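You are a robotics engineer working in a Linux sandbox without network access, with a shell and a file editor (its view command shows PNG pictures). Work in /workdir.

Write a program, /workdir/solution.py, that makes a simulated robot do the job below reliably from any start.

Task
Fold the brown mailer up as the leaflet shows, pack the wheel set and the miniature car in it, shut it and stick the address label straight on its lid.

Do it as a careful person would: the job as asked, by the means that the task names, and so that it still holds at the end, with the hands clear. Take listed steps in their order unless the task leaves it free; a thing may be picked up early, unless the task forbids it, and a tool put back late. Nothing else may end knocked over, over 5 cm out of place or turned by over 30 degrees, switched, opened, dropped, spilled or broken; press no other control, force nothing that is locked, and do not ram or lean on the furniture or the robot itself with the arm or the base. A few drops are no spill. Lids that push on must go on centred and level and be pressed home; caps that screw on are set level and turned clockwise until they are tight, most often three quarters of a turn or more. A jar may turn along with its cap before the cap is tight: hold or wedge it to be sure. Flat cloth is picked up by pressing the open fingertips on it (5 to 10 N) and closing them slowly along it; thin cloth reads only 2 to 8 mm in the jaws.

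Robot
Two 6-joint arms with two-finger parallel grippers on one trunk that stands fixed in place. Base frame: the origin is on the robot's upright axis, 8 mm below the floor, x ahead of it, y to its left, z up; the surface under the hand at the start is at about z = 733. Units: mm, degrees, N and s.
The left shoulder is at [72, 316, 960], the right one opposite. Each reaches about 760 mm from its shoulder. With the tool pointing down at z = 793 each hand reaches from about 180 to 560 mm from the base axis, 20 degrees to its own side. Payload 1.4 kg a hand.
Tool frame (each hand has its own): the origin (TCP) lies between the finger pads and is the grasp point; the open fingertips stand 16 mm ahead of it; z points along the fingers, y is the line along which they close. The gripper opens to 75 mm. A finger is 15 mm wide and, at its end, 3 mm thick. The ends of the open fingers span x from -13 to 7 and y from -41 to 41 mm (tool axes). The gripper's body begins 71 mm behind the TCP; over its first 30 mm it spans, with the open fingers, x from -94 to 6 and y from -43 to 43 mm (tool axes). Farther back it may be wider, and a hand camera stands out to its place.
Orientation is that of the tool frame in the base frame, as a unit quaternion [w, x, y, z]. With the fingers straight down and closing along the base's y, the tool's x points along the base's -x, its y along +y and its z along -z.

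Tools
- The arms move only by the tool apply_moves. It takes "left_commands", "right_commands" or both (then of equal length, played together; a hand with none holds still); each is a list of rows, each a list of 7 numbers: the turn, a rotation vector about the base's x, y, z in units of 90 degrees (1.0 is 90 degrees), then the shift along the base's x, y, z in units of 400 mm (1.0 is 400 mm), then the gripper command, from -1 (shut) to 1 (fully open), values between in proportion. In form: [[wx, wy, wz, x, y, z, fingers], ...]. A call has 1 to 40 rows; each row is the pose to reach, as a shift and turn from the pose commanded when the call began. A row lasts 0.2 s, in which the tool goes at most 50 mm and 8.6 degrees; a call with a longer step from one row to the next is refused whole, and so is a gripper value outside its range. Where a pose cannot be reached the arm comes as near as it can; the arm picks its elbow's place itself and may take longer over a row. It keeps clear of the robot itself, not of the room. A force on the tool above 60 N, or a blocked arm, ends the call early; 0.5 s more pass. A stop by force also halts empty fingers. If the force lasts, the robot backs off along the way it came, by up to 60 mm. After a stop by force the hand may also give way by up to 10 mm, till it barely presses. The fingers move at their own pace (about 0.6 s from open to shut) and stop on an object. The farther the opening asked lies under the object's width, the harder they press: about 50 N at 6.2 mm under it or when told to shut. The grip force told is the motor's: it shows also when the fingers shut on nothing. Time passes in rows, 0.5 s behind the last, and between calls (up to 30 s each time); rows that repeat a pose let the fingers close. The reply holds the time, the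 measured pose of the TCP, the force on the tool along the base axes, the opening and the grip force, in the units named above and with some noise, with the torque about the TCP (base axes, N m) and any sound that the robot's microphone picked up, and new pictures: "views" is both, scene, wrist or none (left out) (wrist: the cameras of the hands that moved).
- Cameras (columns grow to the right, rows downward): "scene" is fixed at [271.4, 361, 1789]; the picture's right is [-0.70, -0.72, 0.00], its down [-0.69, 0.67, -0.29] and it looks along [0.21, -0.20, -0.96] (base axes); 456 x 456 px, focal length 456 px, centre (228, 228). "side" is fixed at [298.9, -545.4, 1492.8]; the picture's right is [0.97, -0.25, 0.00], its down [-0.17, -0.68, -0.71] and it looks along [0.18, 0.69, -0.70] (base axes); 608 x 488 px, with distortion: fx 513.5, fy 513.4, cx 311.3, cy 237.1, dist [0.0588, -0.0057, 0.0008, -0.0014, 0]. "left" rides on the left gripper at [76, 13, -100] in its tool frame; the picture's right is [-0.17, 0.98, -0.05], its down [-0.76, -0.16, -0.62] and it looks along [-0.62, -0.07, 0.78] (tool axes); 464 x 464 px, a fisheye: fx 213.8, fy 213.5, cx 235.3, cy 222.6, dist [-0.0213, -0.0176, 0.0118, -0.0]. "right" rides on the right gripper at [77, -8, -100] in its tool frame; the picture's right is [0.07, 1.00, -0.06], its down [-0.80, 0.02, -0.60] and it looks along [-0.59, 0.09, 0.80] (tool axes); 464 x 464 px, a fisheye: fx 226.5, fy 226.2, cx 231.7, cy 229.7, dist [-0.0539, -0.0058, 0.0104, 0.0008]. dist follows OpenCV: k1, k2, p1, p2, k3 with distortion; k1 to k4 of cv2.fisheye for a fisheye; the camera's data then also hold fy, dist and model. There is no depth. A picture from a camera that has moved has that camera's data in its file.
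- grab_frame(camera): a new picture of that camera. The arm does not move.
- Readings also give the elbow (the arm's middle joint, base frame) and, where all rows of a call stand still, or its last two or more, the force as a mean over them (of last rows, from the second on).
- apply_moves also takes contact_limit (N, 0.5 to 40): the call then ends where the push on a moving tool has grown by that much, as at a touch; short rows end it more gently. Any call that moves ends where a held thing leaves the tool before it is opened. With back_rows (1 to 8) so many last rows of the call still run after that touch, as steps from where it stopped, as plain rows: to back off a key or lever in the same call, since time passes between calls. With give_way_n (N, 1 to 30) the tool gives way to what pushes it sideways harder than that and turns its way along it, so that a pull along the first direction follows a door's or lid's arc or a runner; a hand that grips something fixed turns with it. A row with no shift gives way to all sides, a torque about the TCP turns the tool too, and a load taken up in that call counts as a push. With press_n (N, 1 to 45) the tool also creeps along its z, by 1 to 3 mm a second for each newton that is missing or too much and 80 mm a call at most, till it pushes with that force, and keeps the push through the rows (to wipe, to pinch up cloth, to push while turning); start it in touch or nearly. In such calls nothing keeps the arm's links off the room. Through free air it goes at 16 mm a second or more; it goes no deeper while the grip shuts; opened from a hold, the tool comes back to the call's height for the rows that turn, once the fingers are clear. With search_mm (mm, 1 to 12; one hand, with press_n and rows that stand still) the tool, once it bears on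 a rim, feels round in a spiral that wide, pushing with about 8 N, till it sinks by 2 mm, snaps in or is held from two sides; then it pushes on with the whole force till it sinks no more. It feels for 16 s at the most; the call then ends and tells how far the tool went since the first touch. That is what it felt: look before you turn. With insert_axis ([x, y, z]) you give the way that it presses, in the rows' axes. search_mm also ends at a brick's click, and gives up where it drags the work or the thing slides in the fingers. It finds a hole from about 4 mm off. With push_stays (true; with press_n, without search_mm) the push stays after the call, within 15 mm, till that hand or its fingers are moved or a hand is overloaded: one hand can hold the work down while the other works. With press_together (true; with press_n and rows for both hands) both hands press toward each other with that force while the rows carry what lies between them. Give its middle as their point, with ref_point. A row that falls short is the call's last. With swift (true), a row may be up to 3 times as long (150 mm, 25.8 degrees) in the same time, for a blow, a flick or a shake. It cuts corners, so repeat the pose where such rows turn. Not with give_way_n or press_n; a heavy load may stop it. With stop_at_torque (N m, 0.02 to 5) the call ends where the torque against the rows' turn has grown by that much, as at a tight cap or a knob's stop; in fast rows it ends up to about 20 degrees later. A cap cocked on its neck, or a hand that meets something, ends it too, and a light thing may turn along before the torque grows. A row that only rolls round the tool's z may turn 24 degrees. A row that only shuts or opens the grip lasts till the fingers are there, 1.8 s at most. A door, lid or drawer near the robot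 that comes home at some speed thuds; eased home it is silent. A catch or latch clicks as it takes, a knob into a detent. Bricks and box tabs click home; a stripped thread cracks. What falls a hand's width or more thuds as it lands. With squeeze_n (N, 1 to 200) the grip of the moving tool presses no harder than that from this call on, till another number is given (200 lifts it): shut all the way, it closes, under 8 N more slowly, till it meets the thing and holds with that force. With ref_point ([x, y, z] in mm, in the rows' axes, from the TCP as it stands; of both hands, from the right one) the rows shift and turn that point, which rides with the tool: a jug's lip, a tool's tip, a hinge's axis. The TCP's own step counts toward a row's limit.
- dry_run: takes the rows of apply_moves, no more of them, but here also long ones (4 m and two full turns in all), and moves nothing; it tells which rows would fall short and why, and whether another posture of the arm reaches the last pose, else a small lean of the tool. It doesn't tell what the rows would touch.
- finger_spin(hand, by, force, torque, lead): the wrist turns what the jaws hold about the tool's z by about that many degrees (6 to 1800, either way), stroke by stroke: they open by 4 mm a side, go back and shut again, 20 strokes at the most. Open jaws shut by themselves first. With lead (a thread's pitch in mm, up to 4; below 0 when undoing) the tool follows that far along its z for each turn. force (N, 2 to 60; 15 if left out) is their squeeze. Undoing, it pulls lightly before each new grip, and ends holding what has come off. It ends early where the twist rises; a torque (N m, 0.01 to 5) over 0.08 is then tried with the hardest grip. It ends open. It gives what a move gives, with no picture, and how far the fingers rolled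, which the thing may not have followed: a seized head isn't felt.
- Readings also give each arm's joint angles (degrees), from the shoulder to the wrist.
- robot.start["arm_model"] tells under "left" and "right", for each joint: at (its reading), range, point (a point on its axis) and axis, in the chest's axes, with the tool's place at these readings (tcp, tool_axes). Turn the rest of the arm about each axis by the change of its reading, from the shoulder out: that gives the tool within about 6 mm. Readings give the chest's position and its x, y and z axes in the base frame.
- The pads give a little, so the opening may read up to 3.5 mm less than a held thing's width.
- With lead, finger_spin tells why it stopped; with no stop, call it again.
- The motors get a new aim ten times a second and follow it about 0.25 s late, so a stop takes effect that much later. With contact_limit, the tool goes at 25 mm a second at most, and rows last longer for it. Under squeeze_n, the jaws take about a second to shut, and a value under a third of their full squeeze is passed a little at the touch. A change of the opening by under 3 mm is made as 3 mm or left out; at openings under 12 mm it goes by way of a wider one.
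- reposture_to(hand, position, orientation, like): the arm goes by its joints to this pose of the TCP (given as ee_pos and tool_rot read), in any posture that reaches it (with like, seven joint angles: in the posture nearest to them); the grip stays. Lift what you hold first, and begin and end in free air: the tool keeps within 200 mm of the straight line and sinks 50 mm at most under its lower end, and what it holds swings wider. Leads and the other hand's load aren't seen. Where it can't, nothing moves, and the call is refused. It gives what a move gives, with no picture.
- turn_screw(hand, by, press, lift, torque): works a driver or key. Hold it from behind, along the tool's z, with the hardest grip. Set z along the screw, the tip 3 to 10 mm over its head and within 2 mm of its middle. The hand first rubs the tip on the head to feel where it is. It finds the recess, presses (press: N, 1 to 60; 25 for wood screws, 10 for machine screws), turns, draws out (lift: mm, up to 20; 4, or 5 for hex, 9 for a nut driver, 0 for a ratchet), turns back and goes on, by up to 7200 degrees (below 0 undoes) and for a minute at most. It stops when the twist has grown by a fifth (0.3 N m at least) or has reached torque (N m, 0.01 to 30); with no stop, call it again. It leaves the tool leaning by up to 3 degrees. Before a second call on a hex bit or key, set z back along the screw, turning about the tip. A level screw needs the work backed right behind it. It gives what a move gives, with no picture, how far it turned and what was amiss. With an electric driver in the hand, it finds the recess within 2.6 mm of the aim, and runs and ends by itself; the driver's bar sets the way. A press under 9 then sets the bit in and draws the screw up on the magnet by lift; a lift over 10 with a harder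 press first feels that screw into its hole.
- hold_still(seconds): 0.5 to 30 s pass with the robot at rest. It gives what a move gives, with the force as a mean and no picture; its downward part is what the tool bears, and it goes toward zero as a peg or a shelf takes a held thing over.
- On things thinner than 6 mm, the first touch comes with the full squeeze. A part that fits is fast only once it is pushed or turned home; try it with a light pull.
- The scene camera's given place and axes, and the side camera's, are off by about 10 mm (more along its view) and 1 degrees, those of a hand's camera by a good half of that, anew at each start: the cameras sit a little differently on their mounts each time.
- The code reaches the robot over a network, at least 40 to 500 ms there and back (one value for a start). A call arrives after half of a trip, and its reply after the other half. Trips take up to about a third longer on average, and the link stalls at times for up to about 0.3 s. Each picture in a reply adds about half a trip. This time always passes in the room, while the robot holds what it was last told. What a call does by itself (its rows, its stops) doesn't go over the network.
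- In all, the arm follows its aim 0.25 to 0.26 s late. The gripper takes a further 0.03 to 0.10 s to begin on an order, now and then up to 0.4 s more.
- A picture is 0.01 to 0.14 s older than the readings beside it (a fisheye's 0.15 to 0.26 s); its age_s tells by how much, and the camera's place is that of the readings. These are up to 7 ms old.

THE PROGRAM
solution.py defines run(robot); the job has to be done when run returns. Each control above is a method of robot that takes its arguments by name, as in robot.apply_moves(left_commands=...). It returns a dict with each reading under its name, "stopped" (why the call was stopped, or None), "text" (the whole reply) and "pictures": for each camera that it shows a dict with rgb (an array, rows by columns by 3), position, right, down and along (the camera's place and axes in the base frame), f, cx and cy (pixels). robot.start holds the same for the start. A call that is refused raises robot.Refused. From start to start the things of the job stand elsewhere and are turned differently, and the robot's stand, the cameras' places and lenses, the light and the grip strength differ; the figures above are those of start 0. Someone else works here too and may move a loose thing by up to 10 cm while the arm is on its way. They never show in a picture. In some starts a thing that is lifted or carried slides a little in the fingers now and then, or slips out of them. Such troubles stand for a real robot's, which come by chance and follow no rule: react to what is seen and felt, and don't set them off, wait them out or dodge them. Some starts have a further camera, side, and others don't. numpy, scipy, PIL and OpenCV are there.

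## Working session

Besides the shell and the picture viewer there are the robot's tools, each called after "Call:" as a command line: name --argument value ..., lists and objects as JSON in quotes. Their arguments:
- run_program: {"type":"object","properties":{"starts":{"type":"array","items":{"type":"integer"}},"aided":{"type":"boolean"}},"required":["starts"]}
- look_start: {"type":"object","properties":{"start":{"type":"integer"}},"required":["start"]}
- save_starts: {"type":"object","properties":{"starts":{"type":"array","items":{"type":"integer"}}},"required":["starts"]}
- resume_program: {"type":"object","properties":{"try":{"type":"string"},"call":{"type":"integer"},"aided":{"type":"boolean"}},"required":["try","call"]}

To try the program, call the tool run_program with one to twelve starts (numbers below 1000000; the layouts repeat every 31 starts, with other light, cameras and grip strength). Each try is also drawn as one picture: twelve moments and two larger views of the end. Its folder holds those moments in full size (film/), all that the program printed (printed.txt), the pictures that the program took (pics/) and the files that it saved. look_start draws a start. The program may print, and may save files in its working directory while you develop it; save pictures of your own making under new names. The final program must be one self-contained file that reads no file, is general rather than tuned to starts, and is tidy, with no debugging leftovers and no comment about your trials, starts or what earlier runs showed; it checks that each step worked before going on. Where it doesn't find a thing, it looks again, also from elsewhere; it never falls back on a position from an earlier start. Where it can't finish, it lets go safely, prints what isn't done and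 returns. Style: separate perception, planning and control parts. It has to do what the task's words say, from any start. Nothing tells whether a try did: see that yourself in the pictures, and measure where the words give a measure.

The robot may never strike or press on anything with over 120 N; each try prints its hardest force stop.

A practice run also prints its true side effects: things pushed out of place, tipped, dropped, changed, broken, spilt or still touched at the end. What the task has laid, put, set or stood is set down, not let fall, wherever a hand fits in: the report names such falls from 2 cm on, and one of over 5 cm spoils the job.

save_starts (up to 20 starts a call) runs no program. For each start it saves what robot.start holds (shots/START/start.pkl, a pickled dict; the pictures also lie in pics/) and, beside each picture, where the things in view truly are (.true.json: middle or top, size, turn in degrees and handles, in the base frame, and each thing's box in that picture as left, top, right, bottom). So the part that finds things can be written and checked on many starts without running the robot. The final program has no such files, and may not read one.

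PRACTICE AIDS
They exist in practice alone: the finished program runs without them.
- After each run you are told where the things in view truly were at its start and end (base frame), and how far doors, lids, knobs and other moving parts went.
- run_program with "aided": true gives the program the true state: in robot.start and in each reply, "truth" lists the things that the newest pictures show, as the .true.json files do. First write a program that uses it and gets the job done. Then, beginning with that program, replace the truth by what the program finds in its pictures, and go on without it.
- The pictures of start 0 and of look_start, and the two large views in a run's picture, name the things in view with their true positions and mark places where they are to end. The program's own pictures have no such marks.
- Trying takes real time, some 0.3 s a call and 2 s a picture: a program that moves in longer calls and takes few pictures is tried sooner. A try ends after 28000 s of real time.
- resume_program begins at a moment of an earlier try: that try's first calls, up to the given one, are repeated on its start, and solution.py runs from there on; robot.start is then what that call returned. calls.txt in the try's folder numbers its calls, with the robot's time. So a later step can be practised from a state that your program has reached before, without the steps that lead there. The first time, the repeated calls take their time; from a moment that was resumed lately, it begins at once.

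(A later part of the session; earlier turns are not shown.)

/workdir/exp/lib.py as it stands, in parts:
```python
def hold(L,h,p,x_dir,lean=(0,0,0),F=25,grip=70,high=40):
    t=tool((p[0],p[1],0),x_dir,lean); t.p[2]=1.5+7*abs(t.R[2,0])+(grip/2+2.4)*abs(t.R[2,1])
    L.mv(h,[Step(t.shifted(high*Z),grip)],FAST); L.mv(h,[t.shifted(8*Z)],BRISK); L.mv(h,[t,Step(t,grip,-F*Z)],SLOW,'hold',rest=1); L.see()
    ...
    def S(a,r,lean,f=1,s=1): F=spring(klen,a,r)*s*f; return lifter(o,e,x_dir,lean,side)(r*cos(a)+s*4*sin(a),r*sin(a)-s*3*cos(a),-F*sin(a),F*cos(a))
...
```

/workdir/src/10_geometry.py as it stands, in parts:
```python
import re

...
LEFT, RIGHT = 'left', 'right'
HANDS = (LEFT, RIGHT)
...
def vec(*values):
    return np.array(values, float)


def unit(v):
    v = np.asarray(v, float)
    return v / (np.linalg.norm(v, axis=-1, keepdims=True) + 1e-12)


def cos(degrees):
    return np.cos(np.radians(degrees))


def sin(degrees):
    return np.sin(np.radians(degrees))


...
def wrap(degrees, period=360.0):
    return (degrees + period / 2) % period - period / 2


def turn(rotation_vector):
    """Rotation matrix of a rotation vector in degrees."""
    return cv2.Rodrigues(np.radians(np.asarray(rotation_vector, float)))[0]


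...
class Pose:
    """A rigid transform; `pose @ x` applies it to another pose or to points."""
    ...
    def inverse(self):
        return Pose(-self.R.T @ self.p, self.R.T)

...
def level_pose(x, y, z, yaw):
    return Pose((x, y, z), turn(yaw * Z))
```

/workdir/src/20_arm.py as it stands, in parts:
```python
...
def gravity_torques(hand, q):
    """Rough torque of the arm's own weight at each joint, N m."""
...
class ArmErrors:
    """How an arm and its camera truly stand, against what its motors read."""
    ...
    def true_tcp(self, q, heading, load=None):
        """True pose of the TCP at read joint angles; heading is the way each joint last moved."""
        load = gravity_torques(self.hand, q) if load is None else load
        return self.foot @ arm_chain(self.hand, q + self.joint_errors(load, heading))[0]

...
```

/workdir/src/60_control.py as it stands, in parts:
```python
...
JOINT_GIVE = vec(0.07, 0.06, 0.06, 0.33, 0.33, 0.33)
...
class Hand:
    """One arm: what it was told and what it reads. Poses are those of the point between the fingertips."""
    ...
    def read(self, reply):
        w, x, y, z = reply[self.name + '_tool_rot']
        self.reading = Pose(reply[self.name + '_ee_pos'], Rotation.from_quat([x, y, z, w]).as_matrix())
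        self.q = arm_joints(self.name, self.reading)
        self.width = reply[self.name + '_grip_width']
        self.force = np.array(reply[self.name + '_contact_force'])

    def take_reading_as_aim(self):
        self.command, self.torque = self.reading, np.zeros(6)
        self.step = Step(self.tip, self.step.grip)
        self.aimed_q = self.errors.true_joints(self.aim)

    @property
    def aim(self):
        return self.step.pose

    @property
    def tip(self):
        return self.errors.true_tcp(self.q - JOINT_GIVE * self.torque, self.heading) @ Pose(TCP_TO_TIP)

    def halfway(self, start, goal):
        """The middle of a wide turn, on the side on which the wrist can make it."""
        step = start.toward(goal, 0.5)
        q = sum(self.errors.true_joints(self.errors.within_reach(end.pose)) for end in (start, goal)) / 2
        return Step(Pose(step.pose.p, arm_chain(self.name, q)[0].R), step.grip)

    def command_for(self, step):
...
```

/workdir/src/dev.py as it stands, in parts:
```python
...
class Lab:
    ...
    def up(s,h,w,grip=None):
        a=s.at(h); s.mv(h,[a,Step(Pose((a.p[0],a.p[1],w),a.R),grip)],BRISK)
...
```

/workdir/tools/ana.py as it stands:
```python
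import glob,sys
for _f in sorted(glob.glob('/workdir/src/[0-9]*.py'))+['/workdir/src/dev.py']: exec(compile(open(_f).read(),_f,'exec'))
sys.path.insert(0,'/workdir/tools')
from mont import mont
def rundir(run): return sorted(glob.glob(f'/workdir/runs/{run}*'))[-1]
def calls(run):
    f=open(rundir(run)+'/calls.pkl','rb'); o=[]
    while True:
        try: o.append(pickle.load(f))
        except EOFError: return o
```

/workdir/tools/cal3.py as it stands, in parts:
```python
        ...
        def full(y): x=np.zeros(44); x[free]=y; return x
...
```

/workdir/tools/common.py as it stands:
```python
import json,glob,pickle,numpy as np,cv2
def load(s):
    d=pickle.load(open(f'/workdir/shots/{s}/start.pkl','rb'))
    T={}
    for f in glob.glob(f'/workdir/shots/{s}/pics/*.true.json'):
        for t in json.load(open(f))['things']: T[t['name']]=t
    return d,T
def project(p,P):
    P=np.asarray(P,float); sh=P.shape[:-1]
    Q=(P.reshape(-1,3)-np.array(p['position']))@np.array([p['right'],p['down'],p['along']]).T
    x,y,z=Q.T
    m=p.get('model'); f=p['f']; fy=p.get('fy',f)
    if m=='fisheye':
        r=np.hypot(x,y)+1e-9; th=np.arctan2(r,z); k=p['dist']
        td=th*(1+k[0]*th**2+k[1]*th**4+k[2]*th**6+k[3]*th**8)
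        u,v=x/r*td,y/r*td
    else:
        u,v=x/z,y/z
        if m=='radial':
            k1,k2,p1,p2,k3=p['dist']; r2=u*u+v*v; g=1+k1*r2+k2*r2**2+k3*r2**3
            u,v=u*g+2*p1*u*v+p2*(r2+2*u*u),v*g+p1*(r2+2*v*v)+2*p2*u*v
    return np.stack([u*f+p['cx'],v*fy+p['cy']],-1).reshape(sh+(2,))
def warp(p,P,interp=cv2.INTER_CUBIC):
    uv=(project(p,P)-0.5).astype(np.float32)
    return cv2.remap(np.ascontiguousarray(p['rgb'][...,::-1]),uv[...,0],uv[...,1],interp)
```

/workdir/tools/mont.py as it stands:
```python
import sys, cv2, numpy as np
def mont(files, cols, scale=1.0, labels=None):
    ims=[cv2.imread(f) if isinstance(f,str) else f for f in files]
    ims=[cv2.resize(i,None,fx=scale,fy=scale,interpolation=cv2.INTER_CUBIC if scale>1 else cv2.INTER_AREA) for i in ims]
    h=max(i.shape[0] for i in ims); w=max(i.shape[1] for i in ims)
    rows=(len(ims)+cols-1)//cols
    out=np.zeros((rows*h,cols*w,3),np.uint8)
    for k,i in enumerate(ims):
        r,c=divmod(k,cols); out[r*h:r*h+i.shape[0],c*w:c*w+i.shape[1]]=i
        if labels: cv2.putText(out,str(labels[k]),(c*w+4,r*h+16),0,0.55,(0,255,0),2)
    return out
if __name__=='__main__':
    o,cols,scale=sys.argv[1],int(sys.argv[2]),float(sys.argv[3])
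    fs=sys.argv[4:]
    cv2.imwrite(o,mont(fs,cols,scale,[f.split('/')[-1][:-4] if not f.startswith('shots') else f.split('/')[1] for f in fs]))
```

View /workdir/v/scenes.png

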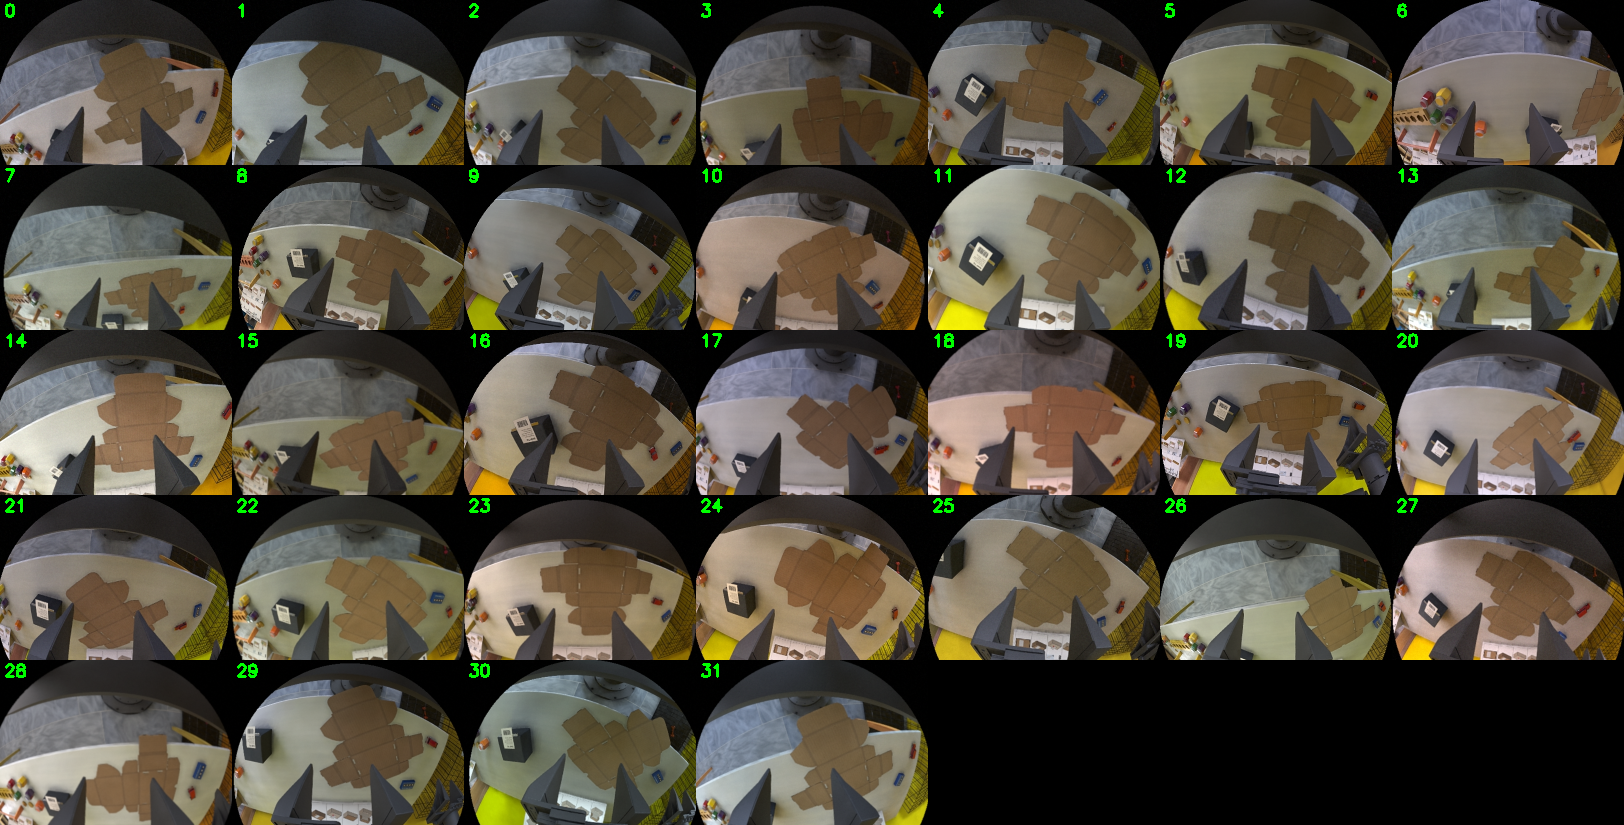

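```bash
cd /workdir && cat > src/30_mailer.py <<'E'


# =====================================================================================================
# Models: the mailer
#
# Its frame lies on the table under the middle of its floor: u along its length, v toward the lid, w up.
# =====================================================================================================

CARD = 3.0
HALF_LENGTH, HALF_DEPTH, HEIGHT = 88.3, 53.5, 64.7
EAR_HINGE, WING_HINGE, TOP_HINGE, INNER_HINGE, INNER_EDGE = 85.0, 77.0, 151.4, 158.1, 220.0
LID_HINGE, FLAP_HINGE, FLAP_EDGE = 116.7, 220.3, 276.0
END = {LEFT: -1, RIGHT: 1}


class Panel:
    """A flat piece of the blank, hinged to its parent along a crease across `outward`, that far from the middle."""

    def __init__(self, parent, outward, crease, outline):
        self.parent, self.axis, self.pivot = parent, np.cross(outward, Z), crease * outward + CARD / 2 * Z
        corners = np.c_[np.array(outline, float), np.full(len(outline), CARD / 2)]
        if np.cross(corners, np.roll(corners, -1, axis=0))[:, 2].sum() < 0:
            corners = corners[::-1]
        self.rim, self.marks, self.tangents = trace(corners)

    def fold(self, angle):
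        rotation = turn(angle * self.axis)
        return Pose(self.pivot - rotation @ self.pivot, rotation)


def trace(corners, spacing=5.0):
    """A closed outline in short pieces; and points along its longer sides, with their directions."""
    rim, marks, tangents = [], [], []
    for start, end in zip(corners, np.roll(corners, -1, axis=0)):
        length, along = np.linalg.norm(end - start), unit(end - start)
        rim += list(np.linspace(start, end, 1 + int(length / 15), endpoint=False))
        for distance in np.linspace(3, length - 3, int(length / spacing)) if length >= 10 else ():
            marks.append(start + distance * along)
            tangents.append(along)
    return np.array(rim), np.array(marks), np.array(tangents)


def cut_panels():
    def whole(half):
        return half + [(-u, v) for u, v in half[::-1]]

    flap_corner = [(50.5 + 22 * cos(a), 254 + 22 * sin(a)) for a in range(0, 91, 18)]
    panels = {
        'floor': Panel(None, X, 0, whole([(HALF_LENGTH, -HALF_DEPTH), (HALF_LENGTH, HALF_DEPTH)])),
        'front': Panel('floor', -Y, HALF_DEPTH,
                       whole([(4, -107.5), (10, -116.6), (EAR_HINGE, -116.6), (EAR_HINGE, -HALF_DEPTH)])),
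        'back': Panel('floor', Y, HALF_DEPTH, whole([(EAR_HINGE, HALF_DEPTH), (EAR_HINGE, LID_HINGE)])),
        'lid': Panel('back', Y, LID_HINGE, whole([(WING_HINGE, LID_HINGE), (WING_HINGE, FLAP_HINGE)])),
        'flap': Panel('lid', Y, FLAP_HINGE, whole([(72.5, FLAP_HINGE)] + flap_corner))}
    ear = [(EAR_HINGE, 56.5), (135, 60), (135, 99), (110, 113), (EAR_HINGE, 114)]
    wing = [(WING_HINGE, 119.5), (90, 122), (100, 127), (110, 135), (120, 146), (131, 161), (131, 192), (WING_HINGE, 212)]
    inner = [(INNER_HINGE, 50), (INNER_EDGE, 48), (INNER_EDGE, 39), (223.5, 37), (223.5, 19), (INNER_EDGE, 17)]
    for side, end in END.items():
        for name, parent, crease, outline in (
                ('front ear', 'front', EAR_HINGE, [(u, -v) for u, v in ear]),
                ('back ear', 'back', EAR_HINGE, ear),
                ('wing', 'lid', WING_HINGE, wing),
                ('outer', 'floor', HALF_LENGTH, [(HALF_LENGTH, HALF_DEPTH), (TOP_HINGE, HALF_DEPTH)]),
                ('top', side + ' outer', TOP_HINGE, [(TOP_HINGE, 50), (INNER_HINGE, 50)]),
                ('inner', side + ' top', INNER_HINGE, inner)):
            if name in ('outer', 'top', 'inner'):
                outline = outline + [(u, -v) for u, v in outline[::-1]]
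            panels[side + ' ' + name] = Panel(parent, end * X, crease, [(end * u, v) for u, v in outline])
    return panels


PANELS = cut_panels()


class Mailer:
    """Where the mailer stands and how far each panel is folded."""

    def __init__(self, pose, angles=None):
        self.pose, self.angles = pose, dict(angles or {})

    def folded(self, angles):
        return Mailer(self.pose, {**self.angles, **angles})

    def panel_poses(self):
        poses = {None: self.pose}
        for name, panel in PANELS.items():
            angle = self.angles.get(name, 0)
            poses[name] = poses[panel.parent] @ panel.fold(angle) if angle else poses[panel.parent]
        return [(panel, poses[name]) for name, panel in PANELS.items()]

    def rims(self):
        return [pose @ panel.rim for panel, pose in self.panel_poses()]

    def edges(self):
        """Points along the panels' edges, the edges' directions, and the step from there to a face of the card."""
        parts = [(pose @ panel.marks, panel.tangents @ pose.R.T, np.tile(CARD / 2 * pose.R[:, 2], (len(panel.marks), 1)))
                 for panel, pose in self.panel_poses()]
        return [np.vstack(column) for column in zip(*parts)]
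E
cat > src/40_camera.py <<'E'


# =====================================================================================================
# Perception: pictures
# =====================================================================================================

class Picture:
    """A picture of a hand's camera, with the state of the arm that took it."""

    def __init__(self, data, hand):
        self.hand, self.q, self.heading = hand.name, hand.loaded_q, hand.heading
        self.load = gravity_torques(hand.name, self.q)
        self.mount = hand.reading.inverse() @ Pose(data['position'], np.array([data['right'], data['down'], data['along']]).T)
        self.place(hand.errors)
        self.focal, self.centre = vec(data['f'], data.get('fy', data['f'])), vec(data['cx'], data['cy']) - 0.5
        self.distortion = np.r_[data['dist'][::-1], 1]
        self.rgb = np.asarray(data['rgb'], np.float32)
        logs = np.log(cv2.GaussianBlur(self.rgb, (0, 0), 0.9) + 4)
        self.tint, self.light = logs[..., :2] - logs[..., 1:], logs.mean(axis=2)
        rows, columns = np.indices(self.light.shape)
        self.lit = np.hypot(columns - self.centre[0], rows - self.centre[1]) < 0.47 * len(rows)

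    def camera_pose(self, errors):
        return errors.true_tcp(self.q, self.heading, self.load) @ self.mount @ errors.eye

    def place(self, errors):
        self.pose = self.camera_pose(errors)

    def project(self, points, pose=None):
        local = (pose or self.pose).inverse() @ points
        radius = np.linalg.norm(local[..., :2], axis=-1) + 1e-9
        angle = np.minimum(np.arctan2(radius, local[..., 2]), 1.5)
        return local[..., :2] * (angle * np.polyval(self.distortion, angle ** 2) / radius)[..., None] * self.focal + self.centre

    def at(self, image, points):
        """What an image of this picture's size shows at these points of the room."""
        return sample(image, self.project(points))

    def silhouette(self, rims):
        mask = np.zeros(self.light.shape, np.uint8)
        pixels = np.round(16 * self.project(np.vstack(rims))).astype(np.int32)
        for outline in np.split(pixels, np.cumsum([len(rim) for rim in rims])[:-1]):
            cv2.fillPoly(mask, [outline], 1, shift=4)
        return mask


def sample(image, pixels):
    grid = pixels.astype(np.float32).reshape(len(pixels), -1, 2)
    return cv2.remap(np.asarray(image, np.float32), grid, None, cv2.INTER_LINEAR).reshape(pixels.shape[:-1] + image.shape[2:])


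def ramp(values, zero, one):
    return np.clip((values - zero) / (one - zero), 0, 1)


def level_grid(frame, half_x, half_y, step):
    """Points of a level plane round the origin of a frame, x along the rows of the array and y along its columns."""
    xs, ys = np.meshgrid(np.arange(-half_x, half_x + 1e-6, step), np.arange(-half_y, half_y + 1e-6, step), indexing='ij')
    return frame @ np.stack([xs, ys, np.zeros_like(xs)], axis=-1)


def nudged(pose, change):
    """The pose, shifted and turned in its own axes."""
    return pose @ Pose(change[:3], turn(change[3:]))


def difference(pose, other):
    """The nudge that leads from one pose to the other."""
    change = pose.inverse() @ other
    return np.r_[change.p, np.degrees(cv2.Rodrigues(change.R)[0][:, 0])]


class Palette:
    """The colours of the card and of the table, as one camera shows them."""

    def __init__(self, picture, blank):
        inside = picture.silhouette(blank.rims())
        around = (cv2.dilate(inside, np.ones((41, 41))) > cv2.dilate(inside, np.ones((13, 13)))) & picture.lit
        around &= picture.light > np.median(picture.light[around])
        self.table = np.median(picture.tint[around], axis=0)
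        card = (cv2.erode(inside, np.ones((9, 9))) > 0) & picture.lit
        card &= picture.tint.sum(axis=2) >= min(self.table.sum() + 0.2, picture.tint[card].sum(axis=1).max())
        self.card = np.median(picture.tint[card], axis=0)

    def hues(self, picture):
        """Each pixel's tint as its share of the way from table to card, and as its step aside (yellow over zero)."""
        axis = (self.card - self.table) / np.sum((self.card - self.table) ** 2)
        return (picture.tint - self.table) @ axis, (picture.tint - self.table) @ (-axis[1], axis[0])

    def card_and_ground(self, picture):
        """How surely each pixel shows card, and how surely it shows what lies behind; a gripper is neither."""
        brown, aside = self.hues(picture)
        card = ramp(brown, 0.35, 0.65) * ramp(np.abs(aside) / np.maximum(brown, 1), 0.5, 0.3) * picture.lit
        level = np.percentile(picture.light[card > 0.9], 75) if (card > 0.9).any() else 0
        return card, (1 - card) * ramp(picture.light, level - 0.25, level) * picture.lit
E
cat > src/42_fit.py <<'E'


# =====================================================================================================
# Perception: the mailer's outline, and the arms' calibration on it
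# =====================================================================================================

def best_match(image, template_at, yaws):
    """Score, row and column of the template's middle, and yaw at which a turned template fits an image best."""
    found = []
    for yaw in yaws:
        template = template_at(yaw).astype(np.float32)
        margin = len(template) // 2
        scores = cv2.matchTemplate(np.pad(image.astype(np.float32), margin), template, cv2.TM_CCORR)
        found.append((scores.max(), np.unravel_index(scores.argmax(), scores.shape), yaw))
    return max(found)


def search_blank(picture, table_height):
    """A rough pose of the flat blank: where its shape best covers what is browner than the table."""
    step, reach = 5.0, 64
    grid = level_grid(level_pose(450, 0, table_height, 0), 450, 700, step)
    warmth, light, lit = (picture.at(image, grid) for image in (picture.tint.sum(axis=2), picture.light, picture.lit))
    bright = light > np.percentile(light[lit > 0.5], 65)
    excess = warmth - np.median(warmth[bright])
    brown = ramp(excess, 0.12, 0.3) * ramp(excess, 1.4, 1.0)
    evidence = (brown - (1 - brown) * ramp(light - np.median(light[bright]), -0.7, -0.4)) * lit

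    def template_at(yaw):
        inside = np.zeros((2 * reach + 1,) * 2, np.uint8)
        for rim in Mailer(level_pose(0, 0, 0, yaw)).rims():
            cv2.fillPoly(inside, [np.round(rim[:, 1::-1] / step + reach).astype(np.int32)], 1)
        return 2.0 * inside - cv2.dilate(inside, cv2.getStructuringElement(cv2.MORPH_ELLIPSE, (13, 13)))

    _, cell, yaw = best_match(evidence, template_at, range(-180, 180, 4))
    return Mailer(level_pose(*grid[cell], yaw))


class EdgeMatches:
    """Points of the mailer's silhouette, and where a picture shows the card to end near each of them."""

    def __init__(self, picture, card, ground, mailer, radius):
        points, tangents, faces = mailer.edges()
        pixels = picture.project(points)
        along = unit(picture.project(points + tangents) - pixels)
        normals = np.c_[along[:, 1], -along[:, 0]]
        outward = picture.project(points + np.cross(tangents, faces)) - pixels
        normals *= np.sign(np.sum(outward * normals, axis=1))[:, None]
        face = np.sign(np.sum((picture.project(points + faces) - pixels) * normals, axis=1))
        pixels = picture.project(points + face[:, None] * faces)

        def across(image, offsets):
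            return sample(image, pixels[:, None] + normals[:, None] * offsets[..., None])

        free = across(picture.silhouette(mailer.rims()), np.arange(2.0, 8.0)).max(axis=1) < 0.5
        offsets = np.arange(-radius - 4, radius + 4.1, 0.5)
        before, behind = (cv2.blur(across(image, offsets), (7, 1)) for image in (card, ground))
        contrast = before[:, 3:-13] + behind[:, 13:-3]
        best = np.argmax(contrast - 0.15 * np.abs(offsets[8:-8]) / radius, axis=1)
        offset = offsets[8:-8][best]
        for _ in range(2):
            window = np.arange(-3.0, 3.1, 0.5)
            rise = np.maximum(np.diff(across(picture.rgb[..., 1], offset[:, None] + window), axis=1), 0) ** 2
            offset = offset + rise @ (window[1:] - 0.25) / (rise.sum(axis=1) + 1e-6)
        self.shown = free & (across(card + ground, vec(-4, -2, 2, 4)).mean(axis=1) > 0.7)
        self.found = free & (contrast[np.arange(len(best)), best] > 1.5)
        self.face, self.normals = face[self.found, None], normals[self.found]
        self.pixels = (pixels + offset[:, None] * normals)[self.found]
        self.picture = picture

    def misses(self, edges, camera):
        points, _, faces = edges
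        pixels = self.picture.project(points[self.found] + self.face * faces[self.found], camera)
        return np.sum((pixels - self.pixels) * self.normals, axis=1)


def refine(misses, values, spread, tolerance, rounds=3):
    """Robust least squares with a prior round zero; gives the values and the information that the misses hold."""
    for _ in range(rounds):
        residual = misses(values)
        slopes = np.array([(misses(values + 0.01 * step) - residual) / 0.01 for step in np.eye(len(values))]).T
        change = np.zeros(len(values))
        for _ in range(4):
            weights = 0.1 / (tolerance ** 2 + (residual + slopes @ change) ** 2)
            information = slopes.T @ (weights[:, None] * slopes)
            change = -np.linalg.solve(information + np.diag(spread ** -2.0), slopes.T @ (weights * residual) + values / spread ** 2)
        values = values + change
    return values, information


class Sighting:
    """The pose of a camera against the flat blank, measured on the blank's outline."""

    SPREAD, JITTER = vec(30, 30, 30, 5, 5, 5), vec(0.4, 0.4, 0.4, 0.06, 0.06, 0.06)

    def __init__(self, picture, palette, blank):
        card, ground = palette.card_and_ground(picture)
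        trial, edges, change = copy(picture), blank.edges(), np.zeros(6)
        for radius, tolerance in ((28, 7), (18, 4), (10, 2), (5, 1), (3, 0.5)):
            matches = EdgeMatches(trial, card, ground, blank, radius)
            change, information = refine(lambda x: matches.misses(edges, nudged(picture.pose, x)), change, self.SPREAD, tolerance)
            trial.pose = nudged(picture.pose, change)
        self.hits = int(np.sum(np.abs(matches.misses(edges, trial.pose)) < 0.8))
        self.good = self.hits >= max(60, 0.6 * matches.shown.sum())
        self.picture, self.camera = picture, blank.pose.inverse() @ trial.pose
        covariance = np.linalg.inv(information + np.diag(self.SPREAD ** -2.0)) + np.diag(self.JITTER ** 2)
        self.weight = np.linalg.cholesky(np.linalg.inv(covariance)).T


class Calibration:
    """Finds the errors of both arms, and the places where the blank has lain, from all sightings of it."""

    def __init__(self):
        self.errors = {name: ArmErrors(name) for name in HANDS}
        self.places, self.sightings = [], []

    def add(self, sighting):
        self.sightings.append((len(self.places) - 1, sighting))

    def solve(self):
        size = len(ArmErrors.TYPICAL)

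        def unpack(values):
            errors = {name: ArmErrors(name, values[k * size:(k + 1) * size]) for k, name in enumerate(HANDS)}
            return errors, [level_pose(x, y, values[2 * size], yaw) for x, y, yaw in values[2 * size + 1:].reshape(-1, 3)]

        def misfit(values):
            errors, places = unpack(values)
            misses = np.array([seen.weight @ difference(places[place] @ seen.camera, seen.picture.camera_pose(errors[seen.picture.hand]))
                               for place, seen in self.sightings])
            misses /= (1 + np.sum(misses ** 2, axis=1, keepdims=True) / 25) ** 0.25
            return np.r_[misses.ravel(), np.concatenate([(errors[name].values - ArmErrors.TYPICAL) / ArmErrors.SPREAD for name in HANDS])]

        start = np.r_[self.errors[LEFT].values, self.errors[RIGHT].values, self.places[0].p[2],
                      np.ravel([(*place.p[:2], place.yaw) for place in self.places])]
        result = least_squares(misfit, start, x_scale='jac', ftol=1e-3, max_nfev=12)
        self.errors, self.places = unpack(result.x)
        return result
E
sed -i 's/^import re$/import re\nfrom copy import copy/' src/10_geometry.py
python3 - <<'E'
s=open('/workdir/src/60_control.py').read()
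s=s.replace('''    @property
    def tip(self):
        return self.errors.true_tcp(self.q - JOINT_GIVE * self.torque, self.heading)''','''    @property
    def loaded_q(self):
        return self.q - JOINT_GIVE * self.torque

    @property
    def tip(self):
        return self.errors.true_tcp(self.loaded_q, self.heading)''')
open('/workdir/src/60_control.py','w').write(s)
E
cat > /tmp/a.py <<'E'
exec(open('/workdir/tools/ana.py').read())
from common import load
t0=time.time()
for s in range(40):
    d,T=load(s); m=T['brown mailer']; o=''
    for h in (RIGHT,):
        p=Picture(d['pictures'][h],Hand(h,d)); b=search_blank(p,725); pal=Palette(p,b); S=Sighting(p,pal,b)
        o+=' %s %d/%s'%(np.r_[b.pose.p[:2]-m['centre'][:2],wrap(b.pose.yaw-m['yaw'])].astype(int),S.hits,'ok' if S.good else 'BAD')
    print(s,o,end=';')
print(time.time()-t0)
E
python3 /tmp/a.py
```

```text
0  [10 30  5] 190/ok;1  [  2 -48  -2] 206/ok;2  [16 22 -2] 219/ok;3  [  0 -20  -1] 199/ok;4  [ 2 -2 -4] 178/ok;5  [27 21 -6] 221/ok;6  [-22  13   0] 158/ok;7  [-41 -21   2] 211/ok;8  [-12  -8   0] 214/ok;9  [ 6  8 -2] 230/ok;10  [ 9  0 -3] 189/ok;11  [-20  -1   1] 205/ok;12  [11 12 -2] 216/ok;13  [-29 358 104] 14/BAD;14  [-2  6  1] 174/ok;15  [ 5  8 -4] 185/ok;16  [-1  1 -1] 189/ok;17  [ 6 12 -3] 190/ok;18  [-21  -6  -3] 164/ok;19  [-26 -28   3] 239/ok;20  [-16  -2  -4] 207/ok;21  [-29   3   2] 210/ok;22  [ 2 28  2] 215/ok;23  [-1 -1 -1] 210/ok;24  [ 4 25 -2] 199/ok;25  [-25 -26  -4] 204/ok;26  [ 23 126   9] 55/BAD;27  [-14 -19   0] 238/ok;28  [17 32 -4] 200/ok;29  [-13 -10  -2] 201/ok;30  [-16 -22   0] 198/ok;31  [ 5 25  5] 185/ok;32  [ -8 -38  -2] 194/ok;33  [ 6 22  2] 211/ok;34  [30 -5 -1] 176/ok;35  [  7 -12  -4] 185/ok;36  [ 7 11 -2] 218/ok;37  [-12  28   4] 185/ok;38  [-56 -21   2] 205/ok;39  [-7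  2  0] 218/ok;6.762097120285034
```

```bash
cd /workdir && ls -la . src exp tools && cat mk.sh o.sh o2.sh
```

```text
.:
total 100
drwxr-xr-x 12 agent agent  4096 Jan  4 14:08 .
drwxr-xr-x 22 root  root   4096 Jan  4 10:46 ..
drwxr-xr-x  2 agent agent  4096 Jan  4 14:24 __pycache__
-rw-r--r--  1 agent agent  1720 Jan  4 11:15 cal_off.pkl
drwxr-xr-x  2 agent agent  4096 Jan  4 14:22 exp
-rwxr-xr-x  1 agent agent   108 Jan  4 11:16 mk.sh
-rwxr-xr-x  1 agent agent   120 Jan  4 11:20 o.sh
-rwxr-xr-x  1 agent agent    91 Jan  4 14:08 o2.sh
drwxr-xr-x  2 agent agent  4096 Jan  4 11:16 old
drwxr-xr-x  2 agent agent  4096 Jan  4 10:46 pics
drwxr-xr-x 65 agent agent  4096 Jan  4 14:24 runs
drwxr-xr-x 42 agent agent  4096 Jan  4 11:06 shots
-rw-r--r--  1 agent agent 24978 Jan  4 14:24 solution.py
drwxr-xr-x  2 agent agent  4096 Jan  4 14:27 src
drwxr-xr-x  3 agent agent  4096 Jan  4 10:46 start0
drwxr-xr-x  2 agent agent  4096 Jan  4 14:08 tools
drwxr-xr-x  2 agent agent  4096 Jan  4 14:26 v

exp:
total 156
drwxr-xr-x  2 agent agent 4096 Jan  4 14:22 .
drwxr-xr-x 12 agent agent 4096 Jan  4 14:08 ..
-rw-r--r--  1 agent agent  774 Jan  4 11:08 e1.py
-rw-r--r--  1 agent agent 3526 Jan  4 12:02 e10.py
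-rw-r--r--  1 agent agent 2762 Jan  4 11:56 e11.py
-rw-r--r--  1 agent agent 1573 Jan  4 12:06 e12.py
-rw-r--r--  1 agent agent  718 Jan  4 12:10 e13.py
-rw-r--r--  1 agent agent 2457 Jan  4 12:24 e14.py
-rw-r--r--  1 agent agent  527 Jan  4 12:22 e15.py
-rw-r--r--  1 agent agent 3068 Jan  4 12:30 e16.py
-rw-r--r--  1 agent agent 2246 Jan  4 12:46 e17.py
-rw-r--r--  1 agent agent 1890 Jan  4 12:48 e18.py
-rw-r--r--  1 agent agent 1313 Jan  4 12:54 e19.py
-rw-r--r--  1 agent agent 1182 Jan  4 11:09 e2.py
-rw-r--r--  1 agent agent 1587 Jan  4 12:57 e20.py
-rw-r--r--  1 agent agent  310 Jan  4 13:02 e21.py
-rw-r--r--  1 agent agent  805 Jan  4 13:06 e22.py
-rw-r--r--  1 agent agent  665 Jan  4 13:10 e23.py
-rw-r--r--  1 agent agent 2096 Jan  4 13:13 e24.py
-rw-r--r--  1 agent agent  695 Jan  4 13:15 e25.py
-rw-r--r--  1 agent agent 2725 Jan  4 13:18 e26.py
-rw-r--r--  1 agent agent  528 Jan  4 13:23 e27.py
-rw-r--r--  1 agent agent  529 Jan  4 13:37 e28.py
-rw-r--r--  1 agent agent  642 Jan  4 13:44 e29.py
-rw-r--r--  1 agent agent 2368 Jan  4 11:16 e3.py
-rw-r--r--  1 agent agent  672 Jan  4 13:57 e30.py
-rw-r--r--  1 agent agent 3429 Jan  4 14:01 e31.py
-rw-r--r--  1 agent agent 3457 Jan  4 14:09 e32.py
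-rw-r--r--  1 agent agent 1183 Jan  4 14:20 e33.py
-rw-r--r--  1 agent agent 1345 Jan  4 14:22 e34.py
-rw-r--r--  1 agent agent 1631 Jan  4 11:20 e4.py
-rw-r--r--  1 agent agent 1632 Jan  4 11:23 e5.py
-rw-r--r--  1 agent agent 3793 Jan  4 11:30 e6.py
-rw-r--r--  1 agent agent 1868 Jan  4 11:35 e7.py
-rw-r--r--  1 agent agent 1005 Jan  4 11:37 e8.py
-rw-r--r--  1 agent agent 1159 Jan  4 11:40 e9.py
-rw-r--r--  1 agent agent 2133 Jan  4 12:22 lib.py
-rw-r--r--  1 agent agent 3974 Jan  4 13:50 lib2.py
-rw-r--r--  1 agent agent 1629 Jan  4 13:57 lib3.py

src:
total 68
drwxr-xr-x  2 agent agent 4096 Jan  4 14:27 .
drwxr-xr-x 12 agent agent 4096 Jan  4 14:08 ..
-rw-r--r--  1 agent agent 2304 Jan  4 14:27 10_geometry.py
-rw-r--r--  1 agent agent 5407 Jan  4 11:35 20_arm.py
-rw-r--r--  1 agent agent 4836 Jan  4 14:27 30_mailer.py
-rw-r--r--  1 agent agent 4704 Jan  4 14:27 40_camera.py
-rw-r--r--  1 agent agent 7370 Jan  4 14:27 42_fit.py
-rw-r--r--  1 agent agent 8102 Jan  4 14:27 60_control.py
-rw-r--r--  1 agent agent 1985 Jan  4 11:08 base0.py
-rw-r--r--  1 agent agent 5777 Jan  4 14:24 dev.py
-rw-r--r--  1 agent agent 1678 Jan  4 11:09 kin0.py

tools:
total 56
drwxr-xr-x  2 agent agent 4096 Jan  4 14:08 .
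drwxr-xr-x 12 agent agent 4096 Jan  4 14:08 ..
-rw-r--r--  1 agent agent  417 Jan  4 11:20 ana.py
-rw-r--r--  1 agent agent 1224 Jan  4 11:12 avg.py
-rw-r--r--  1 agent agent 4845 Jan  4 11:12 cal1.py
-rw-r--r--  1 agent agent 2235 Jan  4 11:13 cal2.py
-rw-r--r--  1 agent agent 1815 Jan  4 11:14 cal3.py
-rw-r--r--  1 agent agent 2376 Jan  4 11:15 cal4.py
-rw-r--r--  1 agent agent 1097 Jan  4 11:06 common.py
-rw-r--r--  1 agent agent  704 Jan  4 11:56 flex.py
-rw-r--r--  1 agent agent 1583 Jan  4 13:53 mock.py
-rw-r--r--  1 agent agent  848 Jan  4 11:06 mont.py
-rw-r--r--  1 agent agent  345 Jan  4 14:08 side.py
#!/bin/bash
cd /workdir; cat src/[0-9]*.py src/dev.py "$@" > solution.py; python3 -m py_compile solution.py
#!/bin/bash
cd /workdir; n=$(ls -d runs/* | tail -1 | cut -c1-8); for d in ${n}*; do echo "== $d"; cat $d/out.txt; done
#!/bin/bash
/workdir/o.sh | sed -E 's/ [lr](fe|be|O|T|I)=[0-9]+//g; s/ [BF]=(88|89|90)//g'
```

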